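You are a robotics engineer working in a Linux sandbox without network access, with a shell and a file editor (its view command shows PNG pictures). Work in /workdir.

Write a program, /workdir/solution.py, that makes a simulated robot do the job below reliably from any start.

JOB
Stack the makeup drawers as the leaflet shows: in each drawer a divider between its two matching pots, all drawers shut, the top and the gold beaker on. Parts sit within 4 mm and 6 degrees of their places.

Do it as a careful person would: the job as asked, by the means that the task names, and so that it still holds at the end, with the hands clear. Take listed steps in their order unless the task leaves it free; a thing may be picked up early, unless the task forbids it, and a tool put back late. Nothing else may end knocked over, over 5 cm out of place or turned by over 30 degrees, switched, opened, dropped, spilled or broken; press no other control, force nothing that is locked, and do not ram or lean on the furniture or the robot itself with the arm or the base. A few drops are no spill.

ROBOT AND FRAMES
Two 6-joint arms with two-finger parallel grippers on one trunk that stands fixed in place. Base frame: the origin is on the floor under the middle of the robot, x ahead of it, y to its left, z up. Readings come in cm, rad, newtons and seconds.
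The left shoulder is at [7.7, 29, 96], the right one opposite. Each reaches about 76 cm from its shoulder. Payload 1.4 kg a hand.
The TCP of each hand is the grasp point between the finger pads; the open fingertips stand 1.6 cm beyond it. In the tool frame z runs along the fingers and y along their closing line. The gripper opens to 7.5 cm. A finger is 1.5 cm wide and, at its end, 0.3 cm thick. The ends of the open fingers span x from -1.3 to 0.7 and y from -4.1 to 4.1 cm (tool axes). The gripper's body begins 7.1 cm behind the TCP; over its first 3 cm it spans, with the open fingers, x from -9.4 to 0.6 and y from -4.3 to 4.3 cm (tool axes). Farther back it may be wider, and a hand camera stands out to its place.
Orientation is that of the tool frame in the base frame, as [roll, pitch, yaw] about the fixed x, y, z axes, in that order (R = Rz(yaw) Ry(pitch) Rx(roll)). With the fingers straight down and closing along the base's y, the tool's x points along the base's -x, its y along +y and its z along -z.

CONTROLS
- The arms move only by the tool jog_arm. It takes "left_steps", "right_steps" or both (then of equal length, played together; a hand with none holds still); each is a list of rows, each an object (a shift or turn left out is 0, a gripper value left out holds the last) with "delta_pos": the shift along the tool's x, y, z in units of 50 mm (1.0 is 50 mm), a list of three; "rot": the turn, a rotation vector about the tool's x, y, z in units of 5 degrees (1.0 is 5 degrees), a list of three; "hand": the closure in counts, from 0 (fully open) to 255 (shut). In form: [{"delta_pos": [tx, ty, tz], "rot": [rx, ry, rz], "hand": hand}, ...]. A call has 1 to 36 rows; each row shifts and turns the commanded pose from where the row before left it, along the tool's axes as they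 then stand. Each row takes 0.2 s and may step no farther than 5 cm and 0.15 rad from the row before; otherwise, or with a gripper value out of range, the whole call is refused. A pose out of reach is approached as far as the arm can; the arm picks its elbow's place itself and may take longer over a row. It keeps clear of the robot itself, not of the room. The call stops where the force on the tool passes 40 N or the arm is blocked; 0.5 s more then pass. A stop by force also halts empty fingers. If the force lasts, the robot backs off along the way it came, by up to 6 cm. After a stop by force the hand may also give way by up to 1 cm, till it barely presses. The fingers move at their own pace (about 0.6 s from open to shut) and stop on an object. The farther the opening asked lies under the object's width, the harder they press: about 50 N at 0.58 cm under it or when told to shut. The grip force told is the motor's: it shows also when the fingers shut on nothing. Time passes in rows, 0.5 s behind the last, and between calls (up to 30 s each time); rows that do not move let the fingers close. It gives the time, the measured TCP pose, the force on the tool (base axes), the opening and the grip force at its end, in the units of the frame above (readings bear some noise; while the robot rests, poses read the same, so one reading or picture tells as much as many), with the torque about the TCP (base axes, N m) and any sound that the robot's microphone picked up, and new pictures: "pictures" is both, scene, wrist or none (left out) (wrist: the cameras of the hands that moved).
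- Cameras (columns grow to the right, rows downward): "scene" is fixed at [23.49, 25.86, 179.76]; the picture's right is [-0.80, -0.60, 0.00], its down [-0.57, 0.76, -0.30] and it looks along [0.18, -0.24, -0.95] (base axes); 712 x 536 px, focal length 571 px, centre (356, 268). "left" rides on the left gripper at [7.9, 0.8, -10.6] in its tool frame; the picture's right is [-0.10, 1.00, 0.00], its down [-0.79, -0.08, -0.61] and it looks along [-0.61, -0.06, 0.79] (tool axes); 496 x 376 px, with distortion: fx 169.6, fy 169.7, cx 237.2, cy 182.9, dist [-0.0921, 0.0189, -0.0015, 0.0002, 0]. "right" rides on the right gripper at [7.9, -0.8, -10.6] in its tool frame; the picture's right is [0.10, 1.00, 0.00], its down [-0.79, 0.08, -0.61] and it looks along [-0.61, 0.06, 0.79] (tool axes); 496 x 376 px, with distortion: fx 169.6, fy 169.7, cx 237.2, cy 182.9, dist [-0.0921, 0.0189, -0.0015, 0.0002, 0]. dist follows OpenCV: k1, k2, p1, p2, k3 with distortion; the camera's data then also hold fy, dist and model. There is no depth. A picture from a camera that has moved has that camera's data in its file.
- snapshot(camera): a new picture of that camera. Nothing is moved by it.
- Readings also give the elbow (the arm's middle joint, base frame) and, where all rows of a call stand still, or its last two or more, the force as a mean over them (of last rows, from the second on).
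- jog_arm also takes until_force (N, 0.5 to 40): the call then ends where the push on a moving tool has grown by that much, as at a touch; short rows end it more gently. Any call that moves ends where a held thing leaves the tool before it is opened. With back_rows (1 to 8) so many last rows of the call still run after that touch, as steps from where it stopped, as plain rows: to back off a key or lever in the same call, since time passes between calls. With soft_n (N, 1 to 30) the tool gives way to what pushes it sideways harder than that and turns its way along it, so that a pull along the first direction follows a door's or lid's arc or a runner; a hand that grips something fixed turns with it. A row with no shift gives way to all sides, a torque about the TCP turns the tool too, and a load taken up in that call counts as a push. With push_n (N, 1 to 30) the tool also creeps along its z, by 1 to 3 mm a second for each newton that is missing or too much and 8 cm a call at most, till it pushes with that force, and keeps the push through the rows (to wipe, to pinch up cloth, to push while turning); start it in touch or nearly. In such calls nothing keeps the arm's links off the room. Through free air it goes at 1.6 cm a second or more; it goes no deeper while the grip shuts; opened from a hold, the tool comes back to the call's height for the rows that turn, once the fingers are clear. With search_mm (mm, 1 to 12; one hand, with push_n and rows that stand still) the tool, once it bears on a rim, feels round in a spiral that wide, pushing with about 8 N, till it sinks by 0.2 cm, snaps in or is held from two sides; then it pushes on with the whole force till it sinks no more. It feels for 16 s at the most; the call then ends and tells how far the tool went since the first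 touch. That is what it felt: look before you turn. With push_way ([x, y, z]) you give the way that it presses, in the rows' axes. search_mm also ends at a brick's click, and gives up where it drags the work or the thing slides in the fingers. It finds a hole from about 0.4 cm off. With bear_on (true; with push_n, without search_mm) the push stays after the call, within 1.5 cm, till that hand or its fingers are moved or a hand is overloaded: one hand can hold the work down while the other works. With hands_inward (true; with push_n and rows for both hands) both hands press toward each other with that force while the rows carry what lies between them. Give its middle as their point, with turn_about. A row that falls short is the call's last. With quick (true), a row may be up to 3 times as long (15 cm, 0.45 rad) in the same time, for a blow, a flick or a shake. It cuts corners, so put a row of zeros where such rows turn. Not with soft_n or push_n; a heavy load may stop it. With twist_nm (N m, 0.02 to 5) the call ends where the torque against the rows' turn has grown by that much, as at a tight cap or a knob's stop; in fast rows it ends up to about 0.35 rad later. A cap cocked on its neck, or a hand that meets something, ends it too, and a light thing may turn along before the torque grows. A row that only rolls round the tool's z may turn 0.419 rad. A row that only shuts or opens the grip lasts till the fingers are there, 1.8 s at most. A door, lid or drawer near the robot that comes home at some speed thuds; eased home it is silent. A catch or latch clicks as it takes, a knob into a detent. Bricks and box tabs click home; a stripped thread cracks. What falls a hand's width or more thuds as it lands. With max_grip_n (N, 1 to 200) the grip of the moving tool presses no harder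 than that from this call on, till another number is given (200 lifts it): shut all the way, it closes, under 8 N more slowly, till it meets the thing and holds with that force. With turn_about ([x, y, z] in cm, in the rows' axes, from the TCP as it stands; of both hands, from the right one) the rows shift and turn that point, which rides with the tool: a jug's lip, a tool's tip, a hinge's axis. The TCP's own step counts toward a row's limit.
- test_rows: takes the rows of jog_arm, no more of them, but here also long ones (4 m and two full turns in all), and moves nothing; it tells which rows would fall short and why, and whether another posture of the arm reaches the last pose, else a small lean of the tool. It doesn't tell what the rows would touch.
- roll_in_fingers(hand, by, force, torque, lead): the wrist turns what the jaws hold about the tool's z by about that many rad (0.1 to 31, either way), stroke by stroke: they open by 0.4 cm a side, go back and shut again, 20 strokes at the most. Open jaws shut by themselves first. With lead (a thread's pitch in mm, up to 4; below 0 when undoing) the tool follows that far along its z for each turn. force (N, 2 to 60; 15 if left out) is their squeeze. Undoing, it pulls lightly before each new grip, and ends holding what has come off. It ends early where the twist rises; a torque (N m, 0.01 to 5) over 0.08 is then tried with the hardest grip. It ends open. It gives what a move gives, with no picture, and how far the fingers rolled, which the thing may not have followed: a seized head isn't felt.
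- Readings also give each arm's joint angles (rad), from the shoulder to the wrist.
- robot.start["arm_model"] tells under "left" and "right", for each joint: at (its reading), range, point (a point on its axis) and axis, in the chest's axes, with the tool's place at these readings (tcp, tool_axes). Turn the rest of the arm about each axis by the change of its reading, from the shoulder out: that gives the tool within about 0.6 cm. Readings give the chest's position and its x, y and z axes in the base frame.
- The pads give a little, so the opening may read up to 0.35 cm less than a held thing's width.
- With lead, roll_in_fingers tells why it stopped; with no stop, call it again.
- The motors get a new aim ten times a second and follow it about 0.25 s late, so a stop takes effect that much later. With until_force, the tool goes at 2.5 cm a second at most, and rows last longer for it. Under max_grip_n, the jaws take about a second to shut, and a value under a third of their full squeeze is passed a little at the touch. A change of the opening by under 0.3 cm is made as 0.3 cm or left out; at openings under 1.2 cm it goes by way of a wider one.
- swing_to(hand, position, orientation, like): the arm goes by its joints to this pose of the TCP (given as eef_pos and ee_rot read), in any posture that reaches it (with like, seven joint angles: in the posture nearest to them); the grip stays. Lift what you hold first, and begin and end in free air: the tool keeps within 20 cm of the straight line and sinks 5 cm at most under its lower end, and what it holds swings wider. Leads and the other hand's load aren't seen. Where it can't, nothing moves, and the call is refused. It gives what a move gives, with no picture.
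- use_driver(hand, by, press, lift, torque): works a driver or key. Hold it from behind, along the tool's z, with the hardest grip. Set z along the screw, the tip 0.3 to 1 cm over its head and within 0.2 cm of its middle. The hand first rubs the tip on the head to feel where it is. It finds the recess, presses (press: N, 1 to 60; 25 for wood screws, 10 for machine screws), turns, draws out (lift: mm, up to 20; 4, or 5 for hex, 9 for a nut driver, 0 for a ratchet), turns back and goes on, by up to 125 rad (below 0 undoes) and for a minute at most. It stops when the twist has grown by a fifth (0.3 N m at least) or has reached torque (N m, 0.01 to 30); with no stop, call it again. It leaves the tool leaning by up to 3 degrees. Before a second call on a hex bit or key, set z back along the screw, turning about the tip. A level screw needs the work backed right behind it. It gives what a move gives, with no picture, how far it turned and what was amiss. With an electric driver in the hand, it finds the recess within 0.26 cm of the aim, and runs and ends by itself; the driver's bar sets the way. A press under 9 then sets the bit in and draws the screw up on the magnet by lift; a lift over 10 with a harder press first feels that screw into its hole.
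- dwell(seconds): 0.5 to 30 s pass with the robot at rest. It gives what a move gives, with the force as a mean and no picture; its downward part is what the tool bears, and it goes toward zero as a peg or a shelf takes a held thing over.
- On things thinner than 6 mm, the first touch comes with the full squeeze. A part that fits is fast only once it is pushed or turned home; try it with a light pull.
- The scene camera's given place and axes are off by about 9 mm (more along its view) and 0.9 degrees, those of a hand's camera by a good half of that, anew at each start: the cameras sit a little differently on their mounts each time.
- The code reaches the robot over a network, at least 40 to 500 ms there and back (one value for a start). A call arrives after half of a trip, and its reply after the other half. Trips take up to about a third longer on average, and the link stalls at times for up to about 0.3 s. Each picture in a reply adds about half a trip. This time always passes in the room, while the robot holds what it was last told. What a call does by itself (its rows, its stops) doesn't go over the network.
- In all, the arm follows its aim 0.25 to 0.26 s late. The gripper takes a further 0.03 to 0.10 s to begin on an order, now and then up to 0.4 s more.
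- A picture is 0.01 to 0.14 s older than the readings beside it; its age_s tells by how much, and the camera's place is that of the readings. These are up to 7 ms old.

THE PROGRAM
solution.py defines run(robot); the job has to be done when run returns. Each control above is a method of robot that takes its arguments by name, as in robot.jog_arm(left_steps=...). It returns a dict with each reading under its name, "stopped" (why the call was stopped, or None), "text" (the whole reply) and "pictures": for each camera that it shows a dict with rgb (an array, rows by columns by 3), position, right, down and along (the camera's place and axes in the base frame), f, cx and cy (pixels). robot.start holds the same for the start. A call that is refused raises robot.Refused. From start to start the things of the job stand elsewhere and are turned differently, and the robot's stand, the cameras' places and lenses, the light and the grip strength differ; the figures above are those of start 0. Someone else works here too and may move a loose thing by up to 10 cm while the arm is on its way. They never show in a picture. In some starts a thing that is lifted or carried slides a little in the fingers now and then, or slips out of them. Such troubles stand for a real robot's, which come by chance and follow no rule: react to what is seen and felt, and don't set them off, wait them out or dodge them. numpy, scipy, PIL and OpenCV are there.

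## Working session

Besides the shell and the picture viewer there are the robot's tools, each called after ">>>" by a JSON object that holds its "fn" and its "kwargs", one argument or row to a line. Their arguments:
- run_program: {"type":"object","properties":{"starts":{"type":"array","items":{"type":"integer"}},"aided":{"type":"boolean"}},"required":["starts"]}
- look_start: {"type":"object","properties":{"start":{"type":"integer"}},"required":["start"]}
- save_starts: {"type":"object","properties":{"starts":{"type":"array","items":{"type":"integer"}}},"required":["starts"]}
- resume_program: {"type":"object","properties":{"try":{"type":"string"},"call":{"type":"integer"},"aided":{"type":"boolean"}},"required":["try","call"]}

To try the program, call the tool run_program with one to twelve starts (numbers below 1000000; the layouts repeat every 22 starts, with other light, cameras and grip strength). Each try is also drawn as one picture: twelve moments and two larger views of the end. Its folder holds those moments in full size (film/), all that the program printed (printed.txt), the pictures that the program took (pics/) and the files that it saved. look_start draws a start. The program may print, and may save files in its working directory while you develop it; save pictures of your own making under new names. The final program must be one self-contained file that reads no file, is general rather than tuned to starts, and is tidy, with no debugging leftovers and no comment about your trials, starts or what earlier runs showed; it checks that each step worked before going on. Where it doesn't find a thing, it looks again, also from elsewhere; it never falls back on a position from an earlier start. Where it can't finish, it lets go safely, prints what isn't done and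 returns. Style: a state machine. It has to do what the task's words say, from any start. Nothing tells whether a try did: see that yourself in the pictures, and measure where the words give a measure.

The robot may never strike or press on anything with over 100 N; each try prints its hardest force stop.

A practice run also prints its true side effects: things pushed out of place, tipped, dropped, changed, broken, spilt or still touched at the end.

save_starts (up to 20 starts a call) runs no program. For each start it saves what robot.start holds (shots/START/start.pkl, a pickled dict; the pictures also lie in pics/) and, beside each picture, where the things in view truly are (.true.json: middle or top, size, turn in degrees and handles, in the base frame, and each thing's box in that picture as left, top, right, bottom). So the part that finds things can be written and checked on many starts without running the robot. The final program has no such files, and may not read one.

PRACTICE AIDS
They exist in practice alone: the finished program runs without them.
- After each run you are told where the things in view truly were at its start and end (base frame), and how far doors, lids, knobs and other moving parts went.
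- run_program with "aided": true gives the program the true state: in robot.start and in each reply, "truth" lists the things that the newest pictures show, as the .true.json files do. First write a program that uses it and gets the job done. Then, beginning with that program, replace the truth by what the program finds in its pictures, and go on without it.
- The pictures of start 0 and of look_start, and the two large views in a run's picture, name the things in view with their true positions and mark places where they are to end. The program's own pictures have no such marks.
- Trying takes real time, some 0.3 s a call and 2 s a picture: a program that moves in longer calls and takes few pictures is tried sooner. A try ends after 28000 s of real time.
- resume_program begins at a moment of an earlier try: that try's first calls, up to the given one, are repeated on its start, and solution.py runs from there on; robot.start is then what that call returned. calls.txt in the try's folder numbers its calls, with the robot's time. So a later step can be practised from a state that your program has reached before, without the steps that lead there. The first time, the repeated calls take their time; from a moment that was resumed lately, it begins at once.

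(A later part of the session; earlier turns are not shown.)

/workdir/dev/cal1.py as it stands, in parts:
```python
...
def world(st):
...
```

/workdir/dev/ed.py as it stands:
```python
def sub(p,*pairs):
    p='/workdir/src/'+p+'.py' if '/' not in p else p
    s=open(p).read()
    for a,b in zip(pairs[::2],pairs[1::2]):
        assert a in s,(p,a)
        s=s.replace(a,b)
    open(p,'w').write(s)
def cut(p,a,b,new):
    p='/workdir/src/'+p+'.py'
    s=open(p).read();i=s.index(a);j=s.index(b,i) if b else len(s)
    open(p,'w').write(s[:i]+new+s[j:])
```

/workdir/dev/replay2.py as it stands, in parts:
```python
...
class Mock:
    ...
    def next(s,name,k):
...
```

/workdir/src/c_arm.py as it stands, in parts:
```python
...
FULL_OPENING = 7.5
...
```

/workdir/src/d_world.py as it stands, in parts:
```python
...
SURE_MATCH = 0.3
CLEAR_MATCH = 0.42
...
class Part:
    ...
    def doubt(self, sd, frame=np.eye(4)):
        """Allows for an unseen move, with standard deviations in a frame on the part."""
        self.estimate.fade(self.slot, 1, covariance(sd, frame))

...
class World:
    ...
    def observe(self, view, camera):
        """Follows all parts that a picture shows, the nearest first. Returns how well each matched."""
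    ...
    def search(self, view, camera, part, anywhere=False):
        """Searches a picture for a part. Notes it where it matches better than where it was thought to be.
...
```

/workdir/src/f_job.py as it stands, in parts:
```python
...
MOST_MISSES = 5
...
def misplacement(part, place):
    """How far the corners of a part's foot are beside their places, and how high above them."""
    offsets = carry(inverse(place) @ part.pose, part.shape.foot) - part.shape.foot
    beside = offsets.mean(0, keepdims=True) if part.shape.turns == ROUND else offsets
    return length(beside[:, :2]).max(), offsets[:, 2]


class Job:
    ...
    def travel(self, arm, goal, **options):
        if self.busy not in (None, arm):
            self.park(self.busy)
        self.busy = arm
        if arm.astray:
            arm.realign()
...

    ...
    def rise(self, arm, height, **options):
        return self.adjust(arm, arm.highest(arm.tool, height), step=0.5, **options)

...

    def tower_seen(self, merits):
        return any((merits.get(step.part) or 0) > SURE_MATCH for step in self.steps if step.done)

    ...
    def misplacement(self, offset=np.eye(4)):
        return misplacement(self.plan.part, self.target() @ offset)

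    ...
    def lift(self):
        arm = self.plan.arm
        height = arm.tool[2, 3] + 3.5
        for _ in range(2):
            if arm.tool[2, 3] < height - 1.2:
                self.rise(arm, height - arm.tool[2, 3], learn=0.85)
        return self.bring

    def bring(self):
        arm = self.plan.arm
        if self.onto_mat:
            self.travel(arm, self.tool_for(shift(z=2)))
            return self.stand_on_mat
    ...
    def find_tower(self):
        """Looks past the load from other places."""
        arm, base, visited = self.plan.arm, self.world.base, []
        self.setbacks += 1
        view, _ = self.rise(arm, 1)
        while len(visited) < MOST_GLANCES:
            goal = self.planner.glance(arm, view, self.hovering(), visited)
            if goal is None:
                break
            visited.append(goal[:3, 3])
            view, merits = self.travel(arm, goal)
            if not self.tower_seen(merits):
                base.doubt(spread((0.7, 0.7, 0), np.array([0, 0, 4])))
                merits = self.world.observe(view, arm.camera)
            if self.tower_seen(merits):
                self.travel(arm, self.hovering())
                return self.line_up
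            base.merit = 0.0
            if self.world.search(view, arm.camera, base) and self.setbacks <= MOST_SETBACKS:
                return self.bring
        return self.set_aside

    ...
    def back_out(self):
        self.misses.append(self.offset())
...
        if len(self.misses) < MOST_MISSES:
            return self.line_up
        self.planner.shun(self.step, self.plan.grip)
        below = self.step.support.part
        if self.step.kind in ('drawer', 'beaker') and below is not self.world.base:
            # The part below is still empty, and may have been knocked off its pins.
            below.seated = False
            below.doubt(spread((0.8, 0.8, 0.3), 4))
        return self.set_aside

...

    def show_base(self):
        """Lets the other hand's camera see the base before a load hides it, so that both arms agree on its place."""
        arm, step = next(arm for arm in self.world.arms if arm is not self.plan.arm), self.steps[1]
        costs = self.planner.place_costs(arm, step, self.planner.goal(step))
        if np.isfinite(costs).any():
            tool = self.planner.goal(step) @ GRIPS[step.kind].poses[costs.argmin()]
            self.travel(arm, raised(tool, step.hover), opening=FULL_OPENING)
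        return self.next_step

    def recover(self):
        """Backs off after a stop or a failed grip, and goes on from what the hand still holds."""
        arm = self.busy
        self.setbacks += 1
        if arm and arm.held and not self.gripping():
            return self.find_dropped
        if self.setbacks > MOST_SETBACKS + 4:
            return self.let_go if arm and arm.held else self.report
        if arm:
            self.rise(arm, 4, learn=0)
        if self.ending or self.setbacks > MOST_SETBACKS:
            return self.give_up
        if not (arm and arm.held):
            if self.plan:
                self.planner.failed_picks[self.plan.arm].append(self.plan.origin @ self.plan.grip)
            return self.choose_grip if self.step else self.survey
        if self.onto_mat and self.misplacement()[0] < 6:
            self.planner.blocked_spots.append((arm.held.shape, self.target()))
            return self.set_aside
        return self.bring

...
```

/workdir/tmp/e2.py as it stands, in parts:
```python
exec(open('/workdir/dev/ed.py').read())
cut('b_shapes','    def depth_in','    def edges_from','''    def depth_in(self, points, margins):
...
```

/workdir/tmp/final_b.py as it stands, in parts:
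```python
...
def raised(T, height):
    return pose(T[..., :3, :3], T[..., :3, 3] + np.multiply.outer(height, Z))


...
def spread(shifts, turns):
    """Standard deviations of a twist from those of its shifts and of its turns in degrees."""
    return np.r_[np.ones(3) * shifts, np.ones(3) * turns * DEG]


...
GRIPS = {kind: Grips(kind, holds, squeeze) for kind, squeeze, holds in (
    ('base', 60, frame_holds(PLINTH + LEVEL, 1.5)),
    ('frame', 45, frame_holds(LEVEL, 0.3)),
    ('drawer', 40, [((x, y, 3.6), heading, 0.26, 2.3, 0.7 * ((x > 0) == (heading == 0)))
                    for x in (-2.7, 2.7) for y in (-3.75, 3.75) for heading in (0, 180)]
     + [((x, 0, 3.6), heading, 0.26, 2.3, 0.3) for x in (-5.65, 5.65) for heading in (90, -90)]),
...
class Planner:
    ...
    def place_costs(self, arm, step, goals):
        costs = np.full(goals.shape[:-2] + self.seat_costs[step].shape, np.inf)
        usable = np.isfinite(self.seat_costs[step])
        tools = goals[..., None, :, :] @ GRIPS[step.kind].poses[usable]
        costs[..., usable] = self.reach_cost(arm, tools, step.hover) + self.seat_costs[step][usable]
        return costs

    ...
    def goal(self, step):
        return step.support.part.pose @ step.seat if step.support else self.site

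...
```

```bash
cd /workdir && for s in 229 234; do grep -B2 -A22 show_ba runs/043_start$s/log.txt | grep -v "approac\|grasp" | cut -c1-165; echo; done; n=$(grep show_ba runs/043_start229/log.txt | sed -E 's/ #([0-9]+).*/\1/'|head -1); python dev/show.py 043_start229 $n z1.3; cp tmp/s.png tmp/s1.png;  n=$(grep show_ba runs/043_start234/log.txt | sed -E 's/ #([0-9]+).*/\1/'|head -1); python dev/show.py 043_start234 $n z1.3; python -c "
import cv2,numpy as np
a,b=cv2.imread('/workdir/tmp/s1.png'),cv2.imread('/workdir/tmp/s.png'); cv2.imwrite('/workdir/tmp/s.png',np.hstack([a,b])[:360])"
```

```text
 #26 stand_o r w0.57 Fz-2 off-2.2 P@g 0.2 2.1 0.4/0.3 -0.3 -0.4 | ba*56
 #28 release r w1.68 Fz-1 off-0.8 P@g -0.2 2.0 0.4/0.0 -0.3 -0.1 | ba*60
 #30 show_ba l w7.50 Fz-0 off-0.0 P@g -0.1 1.9 0.4/0.0 -0.3 -0.1 | ba*1
APPROACH yellow drawer at 2 cm left at [52.39 35.04 74.81] lean 0 yaw -91 grip [ 2.02 -3.75  2.81] tilt 19 cost 0.5 spot None
 #35 lift l w0.25 Fz-2 off-0.9 P@g -370.7 -40.5 15.9/-0.4 -0.1 13.6 hand 0.6 0.1 -2.0/-0.3 -0.1 0.0 TRUE -362.3 -173.4 14.5 19 t1 | dr*57
 #36 bring l w0.25 Fz-2 off-0.5 P@g -2.5 -8.2 84.4/-0.9 0.1 0.1 hand 0.6 0.1 -2.1/-0.3 -0.0 0.0 TRUE 1.2 -105.2 84.5 5 t1 | dr*52
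FIND_TOWER 
 #37 find_to l w0.25 Fz-2 off-1.0 P@g -3.1 -9.5 95.9/-0.8 0.1 0.1 TRUE 1.6 -106.1 95.5 5 t1 | dr*51
 #38 find_to l w0.25 Fz2 off-0.1 P@g -10.3 34.8 93.7/0.0 0.0 0.2 TRUE -10.8 -63.8 93.5 6 t0 | dr*51 ba0
 #39 find_to l w0.25 Fz-2 off-0.1 P@g -39.6 -144.2 91.6/0.0 0.2 0.0 TRUE -28.2 -224.6 90.5 1 t0 | dr*52 fr12 ba6
SET_ASIDE 
 #40 bring l w0.25 Fz0 off-0.1 P@g 0.3 2.1 19.3/0.4 -0.0 0.0 hand 0.7 0.1 -2.3/-0.2 -0.1 0.0 | dr*58
 #41 stand_o l w0.25 Fz-0 off-0.0 P@g 0.4 -0.8 10.0/0.1 0.0 0.1 | dr*58
 #42 stand_o l w0.25 Fz3 off0.6 P@g 0.5 0.3 0.3/-0.1 -0.0 0.0 | dr*60
 #44 release l w1.34 Fz-2 off-0.6 P@g 0.3 0.2 0.2/0.1 -0.2 -0.0 | dr*61
APPROACH wood base at 0 cm right at [55.94 -4.86 74.81] lean 0 yaw -110 grip [ 6.5  -1.08  4.51] tilt 19 cost 1.6 spot None
 #50 lift r w1.18 Fz-7 off-3.0 P@g 19.8 82.0 8.1/-3.4 -3.1 -5.5 hand -1.1 -0.1 -1.3/0.2 -0.2 0.1 | ba*60
 #51 lift r w1.18 Fz-7 off-2.8 P@g 25.4 79.9 28.2/-3.8 -4.4 -5.4 hand -1.1 -0.1 -1.3/0.2 -0.1 0.2 | ba*61 ra35
 #52 bring r w1.18 Fz-4 off-2.1 P@g 6.4 -3.2 12.8/-1.1 -1.3 0.0 hand -1.2 -0.1 -1.3/0.2 0.0 0.1 | ba*61 di28 di35
--
 #54 stand_o r w1.18 Fz-2 off-1.4 P@g 1.3 -1.1 0.8/-0.0 -0.1 0.1 | ba*60 di24 di21
 #56 release r w2.28 Fz-1 off-0.6 P@g 1.1 -0.9 0.4/-0.1 -0.2 0.2 | ba*63
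 #58 show_ba l w7.50 Fz0 off0.2 P@g 0.9 -0.8 0.4/-0.0 -0.1 0.2 | ba*37
APPROACH yellow drawer at 2 cm left at [53.02 32.46 74.81] lean 0 yaw -90 grip [ 2.02 -3.75  2.81] tilt 19 cost 0.4 spot None
 #63 lift l w0.27 Fz-2 off-0.9 P@g -349.8 -23.9 14.1/-0.5 -0.3 15.2 hand -0.5 0.1 -0.1/-0.1 -0.3 0.0 TRUE -350.4 -22.3 13.5 15 t1 | dr*59
 #64 bring l w0.27 Fz0 off0.1 P@g -1.5 -5.6 92.2/-0.3 -0.1 0.1 hand -0.6 0.2 -0.1/-0.1 -0.4 -0.0 TRUE -1.0 -5.5 92.5 -0 t1 | dr*48 ba56
 #65 line_up l w0.27 Fz0 off-0.1 P@g 1.6 -3.2 51.2/0.2 -4.7 0.1 TRUE 0.5 -3.1 50.5 -0 t4 | dr*49 ba54
 #66 line_up l w0.27 Fz0 off-0.6 P@g 2.3 -4.9 53.3/-0.3 -5.0 -0.2 TRUE 0.7 -4.1 52.5 -0 t5 | dr*47 ba58
 #67 enter l w0.27 Fz-0 off0.1 P@g -0.1 -3.9 28.6/-0.1 -0.5 0.1 TRUE -0.5 -3.4 28.5 -0 t0 | dr*48 ba60
 #68 seat l w0.27 Fz2 off0.5 P@g 0.7 -3.7 0.8/-0.1 -0.1 -0.2 TRUE 0.5 -3.1 0.5 -0 t0 | ba56 dr*67
 #69 slide_s l w0.27 Fz-0 off0.1 P@g 0.7 0.1 0.8/0.1 -0.1 -0.3 TRUE 0.5 1.0 0.5 -0 t0 | ba56 dr*61
 #71 release l w1.36 Fz-0 off-0.6 P@g 1.1 0.1 0.0/-0.1 -0.3 -0.3 TRUE 0.5 1.0 0.5 -0 t0 | ba42 dr*59
APPROACH white divider at 2 cm right at [ 54.9  -25.55  75.19] lean 0 yaw -91 grip [ 0.   -0.68  3.01] tilt 19 cost 0.1 spot None
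 #77 lift r w0.32 Fz-1 off-0.7 P@g 204.5 145.2 17.3/0.4 0.7 13.9 hand -0.0 0.1 -2.7/-0.2 -0.6 -0.0 TRUE 203.3 143.7 17.7 14 t0 | di*52
 #78 bring r w0.32 Fz1 off0.0 P@g -2.6 0.6 71.0/0.5 0.1 0.3 hand -0.1 0.0 -2.6/-0.3 -1.0 -0.0 TRUE -1.9 -0.2 71.7 -0 t1 | di*50 dr67
 #79 line_up r w0.32 Fz0 off0.3 P@g -1.6 -0.7 45.9/-3.9 0.5 -0.1 TRUE -1.7 -1.2 46.7 -1 t5 | dr68 di*53
 #80 line_up r w0.32 Fz0 off0.1 P@g 0.9 -2.7 38.7/-4.7 -0.1 -0.0 TRUE 0.7 -2.7 38.7 -0 t5 | dr65 di*54
 #81 enter r w0.32 Fz1 off-0.2 P@g -0.5 1.6 22.4/0.2 0.2 0.0 TRUE -0.2 1.2 22.7 -0 t1 | dr64 di*55
 #82 enter r w0.32 Fz1 off0.2 P@g 0.5 1.1 8.1/-0.1 0.2 0.1 TRUE 1.0 0.5 8.7 -0 t1 | dr63 ra29

 #24 stand_o r w1.19 Fz0 off-1.5 P@g 0.9 0.7 0.1/-0.0 -0.1 0.0 | ba*58 ra29 di32 di32
 #26 release r w2.27 Fz-1 off-0.4 P@g 0.3 1.3 0.3/-0.1 -0.3 0.2 | ba*58 di34
 #28 show_ba l w7.51 Fz-1 off-0.0 P@g 0.4 1.5 0.3/-0.1 -0.3 0.2 | ba*1 fr24
APPROACH yellow drawer at 2 cm left at [52.   32.81 74.79] lean 0 yaw -89 grip [ 2.02 -3.75  2.81] tilt 19 cost 0.5 spot None
 #33 lift l w0.24 Fz-1 off-0.7 P@g -369.0 -41.7 13.7/-1.0 -0.3 15.3 hand 0.1 0.4 -1.4/-0.1 -0.1 0.1 TRUE -365.5 -127.9 12.5 15 t1 | dr*59 dr21 fr27
 #34 bring l w0.24 Fz0 off-0.6 P@g -3.6 -3.6 91.4/0.1 -0.2 0.6 hand 0.1 0.4 -1.5/-0.1 -0.1 0.1 TRUE -0.0 -89.2 90.5 0 t0 | dr*56 ba5 fr11
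FIND_TOWER 
 #35 find_to l w0.24 Fz-2 off-0.4 P@g -3.4 -4.4 98.2/-0.2 -0.3 0.5 TRUE -1.0 -89.5 97.5 0 t0 | dr*52 fr11 di35
 #36 find_to l w0.24 Fz-2 off-0.2 P@g -97.7 53.0 91.4/0.3 0.1 -0.0 TRUE -94.8 -32.8 90.5 0 t0 | dr*53 ba0
 #37 find_to l w0.24 Fz0 off-0.1 P@g -62.7 -4.2 131.2/-0.0 -0.3 5.8 TRUE -44.6 -61.8 129.5 0 t0 | dr*52 fr26 ba33
 #38 find_to l w0.24 Fz0 off-0.4 P@g -1.8 -4.2 63.1/-0.7 0.4 0.3 TRUE 15.7 -67.7 61.5 -6 t1 | dr*57
 #39 line_up l w0.24 Fz-1 off-0.8 P@g 3.4 -3.3 53.5/0.1 -5.0 -0.2 TRUE 18.9 -67.9 52.5 -6 t5 | dr*56 ba9
 #40 line_up l w0.24 Fz-1 off-0.8 P@g 2.6 -3.5 53.0/0.2 -5.0 0.1 TRUE 17.9 -68.1 51.5 -6 t5 | dr*56 ba11
 #41 enter l w0.24 Fz3 off0.9 P@g -0.1 1.8 41.2/1.2 -0.6 0.2 TRUE 17.6 -63.0 39.5 -6 t2 | dr*55 ba7
 #42 back_ou l w0.24 Fz-1 off-0.5 P@g 0.6 3.3 55.8/1.4 -0.6 0.1 hand 0.2 0.5 -1.8/-0.2 -0.2 0.0 TRUE 18.3 -61.8 54.5 -6 t1 | dr*57 ba11
 #43 line_up l w0.24 Fz-1 off-0.8 P@g 4.0 -4.0 52.4/-0.1 -4.8 0.0 TRUE 20.1 -68.6 51.5 -6 t5 | dr*56
 #44 line_up l w0.24 Fz0 off-0.7 P@g 3.8 -2.8 52.8/0.1 -5.1 -0.0 TRUE 19.9 -67.6 51.5 -6 t5 | dr*55 ba21
 #45 line_up l w0.24 Fz-2 off-0.7 P@g 3.4 -3.1 53.1/0.3 -5.0 -0.0 TRUE 18.9 -67.9 51.5 -6 t5 | dr*56 ba18
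 #46 enter l w0.24 Fz3 off1.1 P@g 0.1 1.1 41.2/1.3 -0.6 -0.1 TRUE 16.9 -64.3 40.5 -6 t2 | dr*56 ba18
 #47 back_ou l w0.24 Fz-2 off-0.9 P@g -0.1 0.7 51.8/1.1 -0.5 -0.0 hand 0.3 0.5 -1.6/-0.2 -0.1 0.1 TRUE 16.9 -64.3 50.5 -6 t1 | dr*56 ba-0
 #48 line_up l w0.24 Fz0 off-0.7 P@g 3.3 -3.2 52.4/-0.0 -5.0 -0.1 TRUE 18.9 -67.9 50.5 -6 t5 | dr*56
 #49 line_up l w0.24 Fz-0 off-0.7 P@g 2.7 -3.4 52.6/0.2 -4.9 -0.0 TRUE 17.9 -68.1 51.5 -6 t5 | dr*56
--
 #75 stand_o r w1.19 Fz-2 off-1.2 P@g 0.8 -0.9 0.2/-0.1 -0.1 -0.1 | ba*56 di28 di27
 #77 release r w2.27 Fz-1 off-0.3 P@g -0.5 -0.4 0.3/-0.0 -0.3 0.1 | ba*58 ra33 di34
 #79 show_ba l w7.48 Fz1 off-0.3 P@g -0.6 -0.5 0.4/-0.1 -0.2 0.2 | fr25 ba*57
APPROACH yellow drawer at 2 cm left at [53.06 30.   74.8 ] lean 0 yaw -90 grip [-3.35 -3.75  2.92] tilt 10 cost 1.2 spot None
 #84 lift l w0.24 Fz-3 off-0.7 P@g -343.6 -23.5 16.3/-0.6 -0.6 14.6 hand -0.2 0.0 -3.4/-0.3 -0.4 0.2 TRUE -344.0 -22.7 15.5 15 t1 | dr*64
 #85 bring l w0.24 Fz-0 off-0.5 P@g -0.5 -4.9 89.5/-0.2 -0.2 0.1 hand -0.2 0.1 -3.5/-0.3 -0.4 0.2 TRUE -0.7 -5.5 89.5 0 t0 | dr*59 fr22 ba54
 #86 line_up l w0.24 Fz-0 off-0.0 P@g 0.2 -5.5 50.2/-0.3 -4.6 0.3 TRUE -0.7 -5.5 49.5 0 t5 | dr*56 ba56
 #87 line_up l w0.24 Fz-1 off-0.2 P@g 1.2 -2.9 52.5/0.1 -4.7 0.3 TRUE -0.2 -3.4 52.5 0 t5 | dr*54 ba56
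 #88 line_up l w0.24 Fz-0 off-0.6 P@g 3.3 -3.7 51.6/0.1 -5.2 -0.1 TRUE 2.0 -3.8 51.5 0 t5 | dr*56 ba56
 #89 enter l w0.24 Fz-0 off0.1 P@g 0.4 -5.2 28.9/-0.4 -0.5 -0.2 TRUE 0.3 -5.3 28.5 0 t1 | dr*51 ba56 di28
 #90 seat l w0.24 Fz3 off0.5 P@g 0.4 -3.8 0.6/0.0 0.1 -0.3 TRUE 1.0 -4.1 0.5 0 t0 | ba60 dr*67 di24
 #91 slide_s l w0.24 Fz0 off0.2 P@g 0.1 -0.6 0.8/-0.3 0.1 -0.1 TRUE -0.1 -0.2 0.5 0 t0 | ba61 dr*70
 #93 release l w1.35 Fz-2 off-0.5 P@g 0.6 -0.9 0.3/-0.7 0.1 -0.3 TRUE -0.1 -0.2 0.5 0 t0 | ba60 dr*57 di19
APPROACH white divider at 2 cm right at [ 56.54 -23.71  75.17] lean 1 yaw -89 grip [ 0.   -0.68  3.01] tilt 19 cost 0.1 spot None
 #99 lift r w0.30 Fz-2 off-0.6 P@g 165.4 148.4 15.8/-0.2 -0.4 15.2 hand -1.7 0.1 -2.7/0.1 0.1 0.2 TRUE 164.3 147.8 15.7 16 t0 | di*55 di31 di34
 #100 bring r w0.30 Fz1 off0.5 P@g -2.7 3.3 75.2/1.0 0.3 0.3 hand -1.9 0.1 -2.5/0.1 -0.6 0.2 TRUE -1.6 1.9 75.7 1 t1 | dr65 di*44
 #101 line_up r w0.30 Fz-0 off0.2 P@g -0.8 2.7 41.3/-3.6 0.1 -0.0 TRUE 0.3 2.4 42.7 0 t5 | dr65 di*44
 #102 line_up r w0.30 Fz-0 off-0.4 P@g 2.6 -1.9 38.5/-4.3 -0.4 -0.2 TRUE 3.5 -1.9 39.7 0 t6 | dr66 di*45 po35
 #103 line_up r w0.30 Fz-1 off-0.3 P@g -1.2 -1.1 42.3/-3.7 0.2 0.0 TRUE -0.6 -1.9 43.7 0 t5 | dr66 di*42
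```

View /workdir/tmp/s.png

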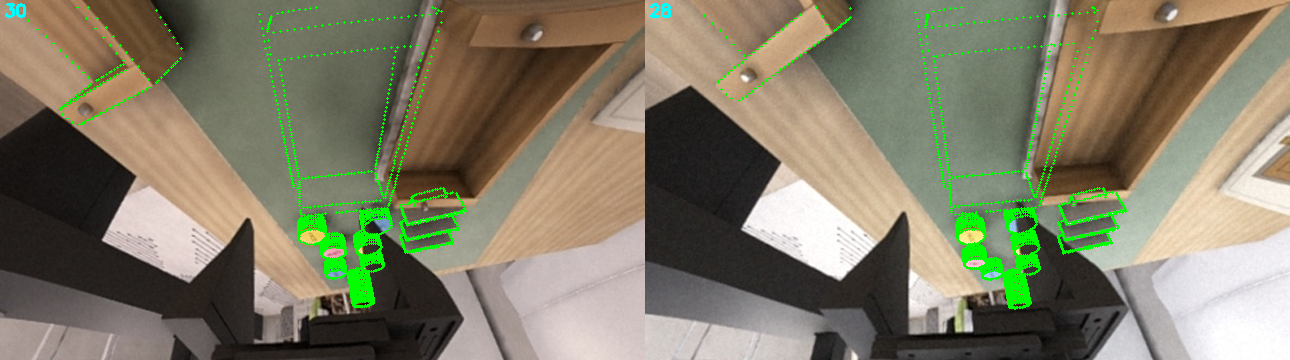

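```bash
cd /workdir && cat > /tmp/e.py <<'E'
exec(open('/workdir/dev/ed.py').read())
cut('f_job','    def show_base(self):','    def recover(self):','''    def show_base(self):
        """Lets the other hand's camera see the base before a load hides it, so that both arms agree on its place."""
        arm, base = next(arm for arm in self.world.arms if arm is not self.plan.arm), self.world.base
        step = self.step = self.steps[1]
        costs = self.planner.place_costs(arm, step, self.planner.goal(step))
        if np.isinf(costs).all():
            return self.next_step
        tool = self.planner.goal(step) @ GRIPS[step.kind].poses[costs.argmin()]
        view, merits = self.travel(arm, raised(tool, step.hover), opening=FULL_OPENING)
        if not self.tower_seen(merits):
            self.setbacks += 1
            base.merit = 0.0
            base.seated = self.world.search(view, arm.camera, base)
        return self.next_step

''')
sub('f_job',
'''    def tower_seen(self, merits):
        return any((merits.get(step.part) or 0) > SURE_MATCH for''','''    def tower_seen(self, merits, least=SURE_MATCH):
        return any((merits.get(step.part) or 0) > least for''',
'''            if not self.tower_seen(merits):
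                base.doubt(spread((0.7, 0.7, 0), np.array([0, 0, 4])))
                merits = self.world.observe(view, arm.camera)
            if self.tower_seen(merits):
''','''            if not self.tower_seen(merits, CLEAR_MATCH):
                base.doubt(spread((0.7, 0.7, 0), np.array([0, 0, 4])))
                merits = self.world.observe(view, arm.camera)
            if self.tower_seen(merits, CLEAR_MATCH):
''',
'''                return self.bring
        return self.set_aside

    def stand_on_mat''','''                return self.bring
        # A base that is still empty is fetched anew.
        base.seated = self.step is not self.steps[1]
        return self.set_aside

    def stand_on_mat''',
'''        self.rise(self.plan.arm, self.step.mouth + 1.0 - self.misplacement()[1].min(), afresh=True, learn=0)
        if len(self.misses) < MOST_MISSES:
            return self.line_up
''','''        height = self.step.mouth + 1.0 - self.misplacement()[1].min()
        _, merits = self.rise(self.plan.arm, height, afresh=True, learn=0)
        if len(self.misses) < MOST_MISSES:
            return self.line_up if self.tower_seen(merits) else self.find_tower
''')
E
python /tmp/e.py; awk 'length>120' src/*.py
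cat > /tmp/st.py <<'E'
import glob,re,collections,numpy as np
c=collections.defaultdict(list)
for f in sorted(glob.glob('/workdir/runs/0[2-4][0-9]_start*/log.txt')):
    if f[14:17]<'024' or '186' in f or f[14:17]=='041' or '043_start234' in f: continue
    for l in open(f):
        if l.startswith('APPROACH'): cur=l.split()[2]
        if ' back_ou ' in l:
            m=[int(x) for k,s,x in re.findall(r'(ba|fr|dr|to)(\*?)(-?\d+)',l.split('|')[1]) if not s]; c[cur].append(max(m+[-1]))
for k,v in c.items(): print(k,len(v),sorted(v)[:12])
E
python /tmp/st.py; grep -n -A3 -B8 "FIND_AGAIN" runs/043_start232/log.txt | cut -c1-150; grep -n -B5 -A3 "RECOVER" runs/043_start236/log.txt | cut -c1-150
```

```text
divider 27 [44, 44, 46, 47, 47, 48, 49, 51, 52, 53, 53, 53]
beaker 14 [49, 49, 49, 50, 53, 54, 54, 55, 55, 56, 56, 57]
frame 16 [-1, 5, 49, 50, 51, 53, 53, 54, 56, 56, 57, 58]
top 2 [48, 50]
16- #26 stand_o r w1.19 Fz-7 off-2.7 P@g -6.7 -0.8 9.7/-0.0 1.4 0.0 | ba*46 dr12
17- #27 stand_o r w1.19 Fz-2 off-1.9 P@g -4.5 -0.4 2.4/0.1 0.9 -0.1 | ba*46 dr9
18- #29 release r w2.27 Fz-1 off-0.7 P@g -3.8 0.3 0.0/0.1 -0.1 -0.3 | ba*47
19-APPROACH wood base at 0 cm right at [53.32 -7.71 74.8 ] lean 0 yaw 150 grip [0.68 3.95 4.51] tilt 19 cost 0.2 spot None
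20- #30 approac r w2.27 Fz-0 off-0.2 T@g 4.8 -2.1 57.9/-0.4 -0.2 -0.1 | ba*49 ra33
21- #31 approac r w2.27 Fz1 off0.3 T@g 0.3 0.5 30.8/0.2 -0.2 -0.1 | ba*51 ra32
22- #32 grasp r w2.27 Fz2 off0.5 T@g 0.2 0.5 -0.2/0.2 -0.1 -0.1 | ba*47 ra31 di27
23- #35 grasp r w2.19 Fz-1 off-0.6 T@g 1.5 2.2 35.9/0.7 -0.5 0.1 | ba*50
24:FIND_AGAIN 
25- #38 find_ag r w7.45 Fz-2 off-0.6 | ba*57 ra25
26-APPROACH wood base at 0 cm right at [53.63 -7.96 74.83] lean 0 yaw -30 grip [-6.5  -1.1   4.62] tilt 10 cost 1.6 spot None
27- #39 approac r w2.78 Fz-2 off-0.5 T@g 2.3 -2.7 55.8/-0.2 0.2 -0.3 | ba*58
91- #108 approac r w2.13 Fz1 off0.1 T@g 1.0 2.5 56.6/0.4 -0.4 -0.4 | dr47 di*53
92- #109 approac r w2.13 Fz2 off0.2 T@g 0.6 -0.8 31.2/-0.4 0.1 0.0 | di*50
93- #110 grasp r w2.13 Fz-0 off0.2 T@g -0.2 -0.0 -3.0/-0.4 0.2 0.2 | di*43
94- #111 grasp r w2.13 Fz1 off-0.5 T@g 0.6 -0.7 -4.8/-0.4 0.0 0.2 | di*45
95- #112 grasp r w2.13 Fz-1 off-0.6 T@g 0.9 -0.8 -4.1/-0.3 -0.1 -0.1 | dr32 di*39
96:RECOVER 
97- #113 recover r w2.13 Fz-2 off-0.7 P@g 107.8 -153.6 -62.4/-0.1 -0.4 -91.7 TRUE 106.5 -152.9 -62.3 -92 t0 | di*53
98-APPROACH white divider at 7 cm right at [ 51.34 -25.45  75.18] lean 1 yaw -91 grip [ 0.   -0.58  3.11] tilt 10 cost 0.0 spot None
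99- #114 approac r w2.13 Fz-0 off-0.5 T@g -1.0 0.0 52.5/-0.3 -1.1 -0.2 | di*57
```

```bash
cd /workdir && cat dev/build.sh && diff -r tmp/src_b src | head -300; wc -l src/*.py
```

```text
#!/bin/bash
# build.sh            -> final program;  build.sh dev [stop_after] [state.pkl] -> with the logging harness
cd /workdir; cat src/*.py > solution.py
if [ "$1" = dev ]; then echo "DROPS = '$DROPS'.split(); STOPS = ${STOPS:-0}" >> solution.py; cat dev/harness.py >> solution.py; echo "STOP_AFTER = ${2:-99}; RESUME = '${3}'" >> solution.py; fi
python -c "import solution"
diff -r tmp/src_b/b_view.py src/b_view.py
120a121,125
>     def match(self, T, points, directions):
>         """How closely the edges of a body at T lie on the picture's."""
>         points, directions = carry(T, points), directions @ T[:3, :3].T
>         return self.edge_score(points, self.edge_bins(points, directions), EDGE_BLURS[-1])
> 
diff -r tmp/src_b/c_arm.py src/c_arm.py
250c250,256
<         return self.play([self.aim], opening=opening, **options)
---
>         """Moves only the fingers. A stop may halt them on their way, so the order is then given once more."""
>         for _ in range(2):
>             try:
>                 self.play([self.aim], opening=opening, **options)
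>                 return
>             except Stopped:
>                 continue
diff -r tmp/src_b/d_world.py src/d_world.py
20a21,22
> # How far off the tower may be, once an edge of one of its walls has been taken for the next one.
> MISTAKEN = spread((0.8, 0.8, 0.25), np.array([0.5, 0.5, 2]))
213,215c215
<         points, directions = carry(relative, points), directions @ relative[:3, :3].T
<         merit = view.edge_score(points, view.edge_bins(points, directions), EDGE_BLURS[-1])
<         merit *= self.colour_share(view, eye, part, eye @ relative)
---
>         merit = view.match(relative, points, directions) * self.colour_share(view, eye, part, eye @ relative)
252a253,259
>     def joint_edges(self, view, eye, parts, anchor):
>         """The edge points that are in sight on these parts, and their directions, in the frame of an anchor."""
>         sight = [(inverse(anchor.pose) @ part.pose, part.shape, self.in_sight(view, eye, part, part.pose))
>                  for part in parts]
>         return (np.vstack([carry(T, shape.points[seen]) for T, shape, seen in sight]),
>                 np.vstack([shape.directions[seen] @ T[:3, :3].T for T, shape, seen in sight]))
> 
256,258c263,265
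<         sight = [(part, self.in_sight(view, eye, part, part.pose)) for part in self.known()
<                  if not isinstance(part.holder, Arm) and length(part.pose[:3, 3] - eye[:3, 3]) < 48]
<         if sum(seen.sum() for _, seen in sight) < 100:
---
>         counts = {part: self.in_sight(view, eye, part, part.pose).sum() for part in self.known()
>                   if not isinstance(part.holder, Arm) and length(part.pose[:3, 3] - eye[:3, 3]) < 48}
>         if sum(counts.values()) < 100:
260c267
<         anchor = max(sight, key=lambda pair: pair[1].sum())[0]
---
>         anchor = max(counts, key=counts.get)
264,267c271
<         moves = [(inverse(anchor.pose) @ part.pose, part.shape, seen) for part, seen in sight]
<         points = np.vstack([carry(T, shape.points[seen]) for T, shape, seen in moves])
<         directions = np.vstack([shape.directions[seen] @ T[:3, :3].T for T, shape, seen in moves])
<         twist = view.seek(relative, points, directions, cov)
---
>         twist = view.seek(relative, *self.joint_edges(view, eye, counts, anchor), cov)
311,312c315,319
<     def look(self, arm, reply):
<         """Takes in the picture that came with a move. Returns it, and how well each part matched."""
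---
>     def look(self, arm, reply, afresh):
>         """Takes in the picture that came with a move. Returns it, and how well each part matched.
> 
>         On request the tower is also searched for afresh, a little around where it is thought to be.
>         """
318a326,327
>         if afresh and self.base.seated and self.base in merits and self.check_tower(view, arm):
>             merits = self.observe(view, arm.camera)
324a334,360
> 
>     def check_tower(self, view, arm):
>         """Notes the tower as standing elsewhere before an arm, and tells so, if it matches clearly better there."""
>         eye, base, rest, wide = arm.camera()[0], self.base, self.base.rest, covariance(MISTAKEN)
>         tower, relative = [part for part in self.known() if part.seated], inverse(eye) @ base.pose
>         here = self.joint_edges(view, eye, tower, base)
>         if len(here[0]) < 2 * FEWEST_POINTS:
>             return False
>         twist = view.seek(relative, *here, wide)
>         base.rest = rest @ from_twist(twist)
>         there = self.joint_edges(view, eye, tower, base)
>         base.rest = rest
>         if len(there[0]) < max(2 * FEWEST_POINTS, 0.7 * len(here[0])):
>             return False
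>         twist = view.refine(relative, *there, wide, twist)[0]
>         merit = view.match(relative @ from_twist(twist), *there)
>         if length(twist[:3]) < 0.3 or merit < max(view.match(relative, *here) + 0.1, CLEAR_MATCH):
>             return False
>         # The error may be the tower's or the arm's, and a part that lies loose on the tower may not share it.
>         base.doubt(MISTAKEN * (1, 1, 0, 0, 0, 1))
>         self.estimate.fade(arm.foot_slot, 1, covariance(MISTAKEN * (1, 1, 1, 0, 0, 0)))
>         for part in self.known():
>             if part.holder is base and not part.seated:
>                 part.doubt(MISTAKEN)
>         _, jacobian, cov = self.relation(arm.camera, base)
>         self.estimate.absorb(jacobian, cov, *view.refine(relative, *there, cov, twist))
>         return True
diff -r tmp/src_b/f_job.py src/f_job.py
44c44
<     def watch(self, arm, goals, **options):
---
>     def watch(self, arm, goals, afresh=False, **options):
48c48
<         return self.world.look(arm, reply)
---
>         return self.world.look(arm, reply, afresh)
56c56
<         return self.watch(arm, self.planner.path(arm, goal), learn=0.7, **options)
---
>         return self.watch(arm, self.planner.path(arm, goal), afresh=True, learn=0.7, **options)
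130,131c130,131
<     def tower_seen(self, merits):
<         return any((merits.get(step.part) or 0) > SURE_MATCH for step in self.steps if step.done)
---
>     def tower_seen(self, merits, least=SURE_MATCH):
>         return any((merits.get(step.part) or 0) > least for step in self.steps if step.done)
316c316
<             if not self.tower_seen(merits):
---
>             if not self.tower_seen(merits, CLEAR_MATCH):
319c319
<             if self.tower_seen(merits):
---
>             if self.tower_seen(merits, CLEAR_MATCH):
324a325,326
>         # A base that is still empty is fetched anew.
>         base.seated = self.step is not self.steps[1]
376c378,379
<         self.rise(self.plan.arm, self.step.mouth + 1.0 - self.misplacement()[1].min(), learn=0)
---
>         height = self.step.mouth + 1.0 - self.misplacement()[1].min()
>         _, merits = self.rise(self.plan.arm, height, afresh=True, learn=0)
378c381
<             return self.line_up
---
>             return self.line_up if self.tower_seen(merits) else self.find_tower
412a416,430
>         return self.next_step if step.support else self.show_base
> 
>     def show_base(self):
>         """Lets the other hand's camera see the base before a load hides it, so that both arms agree on its place."""
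>         arm, base = next(arm for arm in self.world.arms if arm is not self.plan.arm), self.world.base
>         step = self.step = self.steps[1]
>         costs = self.planner.place_costs(arm, step, self.planner.goal(step))
>         if np.isinf(costs).all():
>             return self.next_step
>         tool = self.planner.goal(step) @ GRIPS[step.kind].poses[costs.argmin()]
>         view, merits = self.travel(arm, raised(tool, step.hover), opening=FULL_OPENING)
>         if not self.tower_seen(merits):
>             self.setbacks += 1
>             base.merit = 0.0
>             base.seated = self.world.search(view, arm.camera, base)
   145 src/a_basics.py
   174 src/b_shapes.py
   182 src/b_view.py
   256 src/c_arm.py
   528 src/d_world.py
   376 src/e_plan.py
   500 src/f_job.py
  2161 total
```

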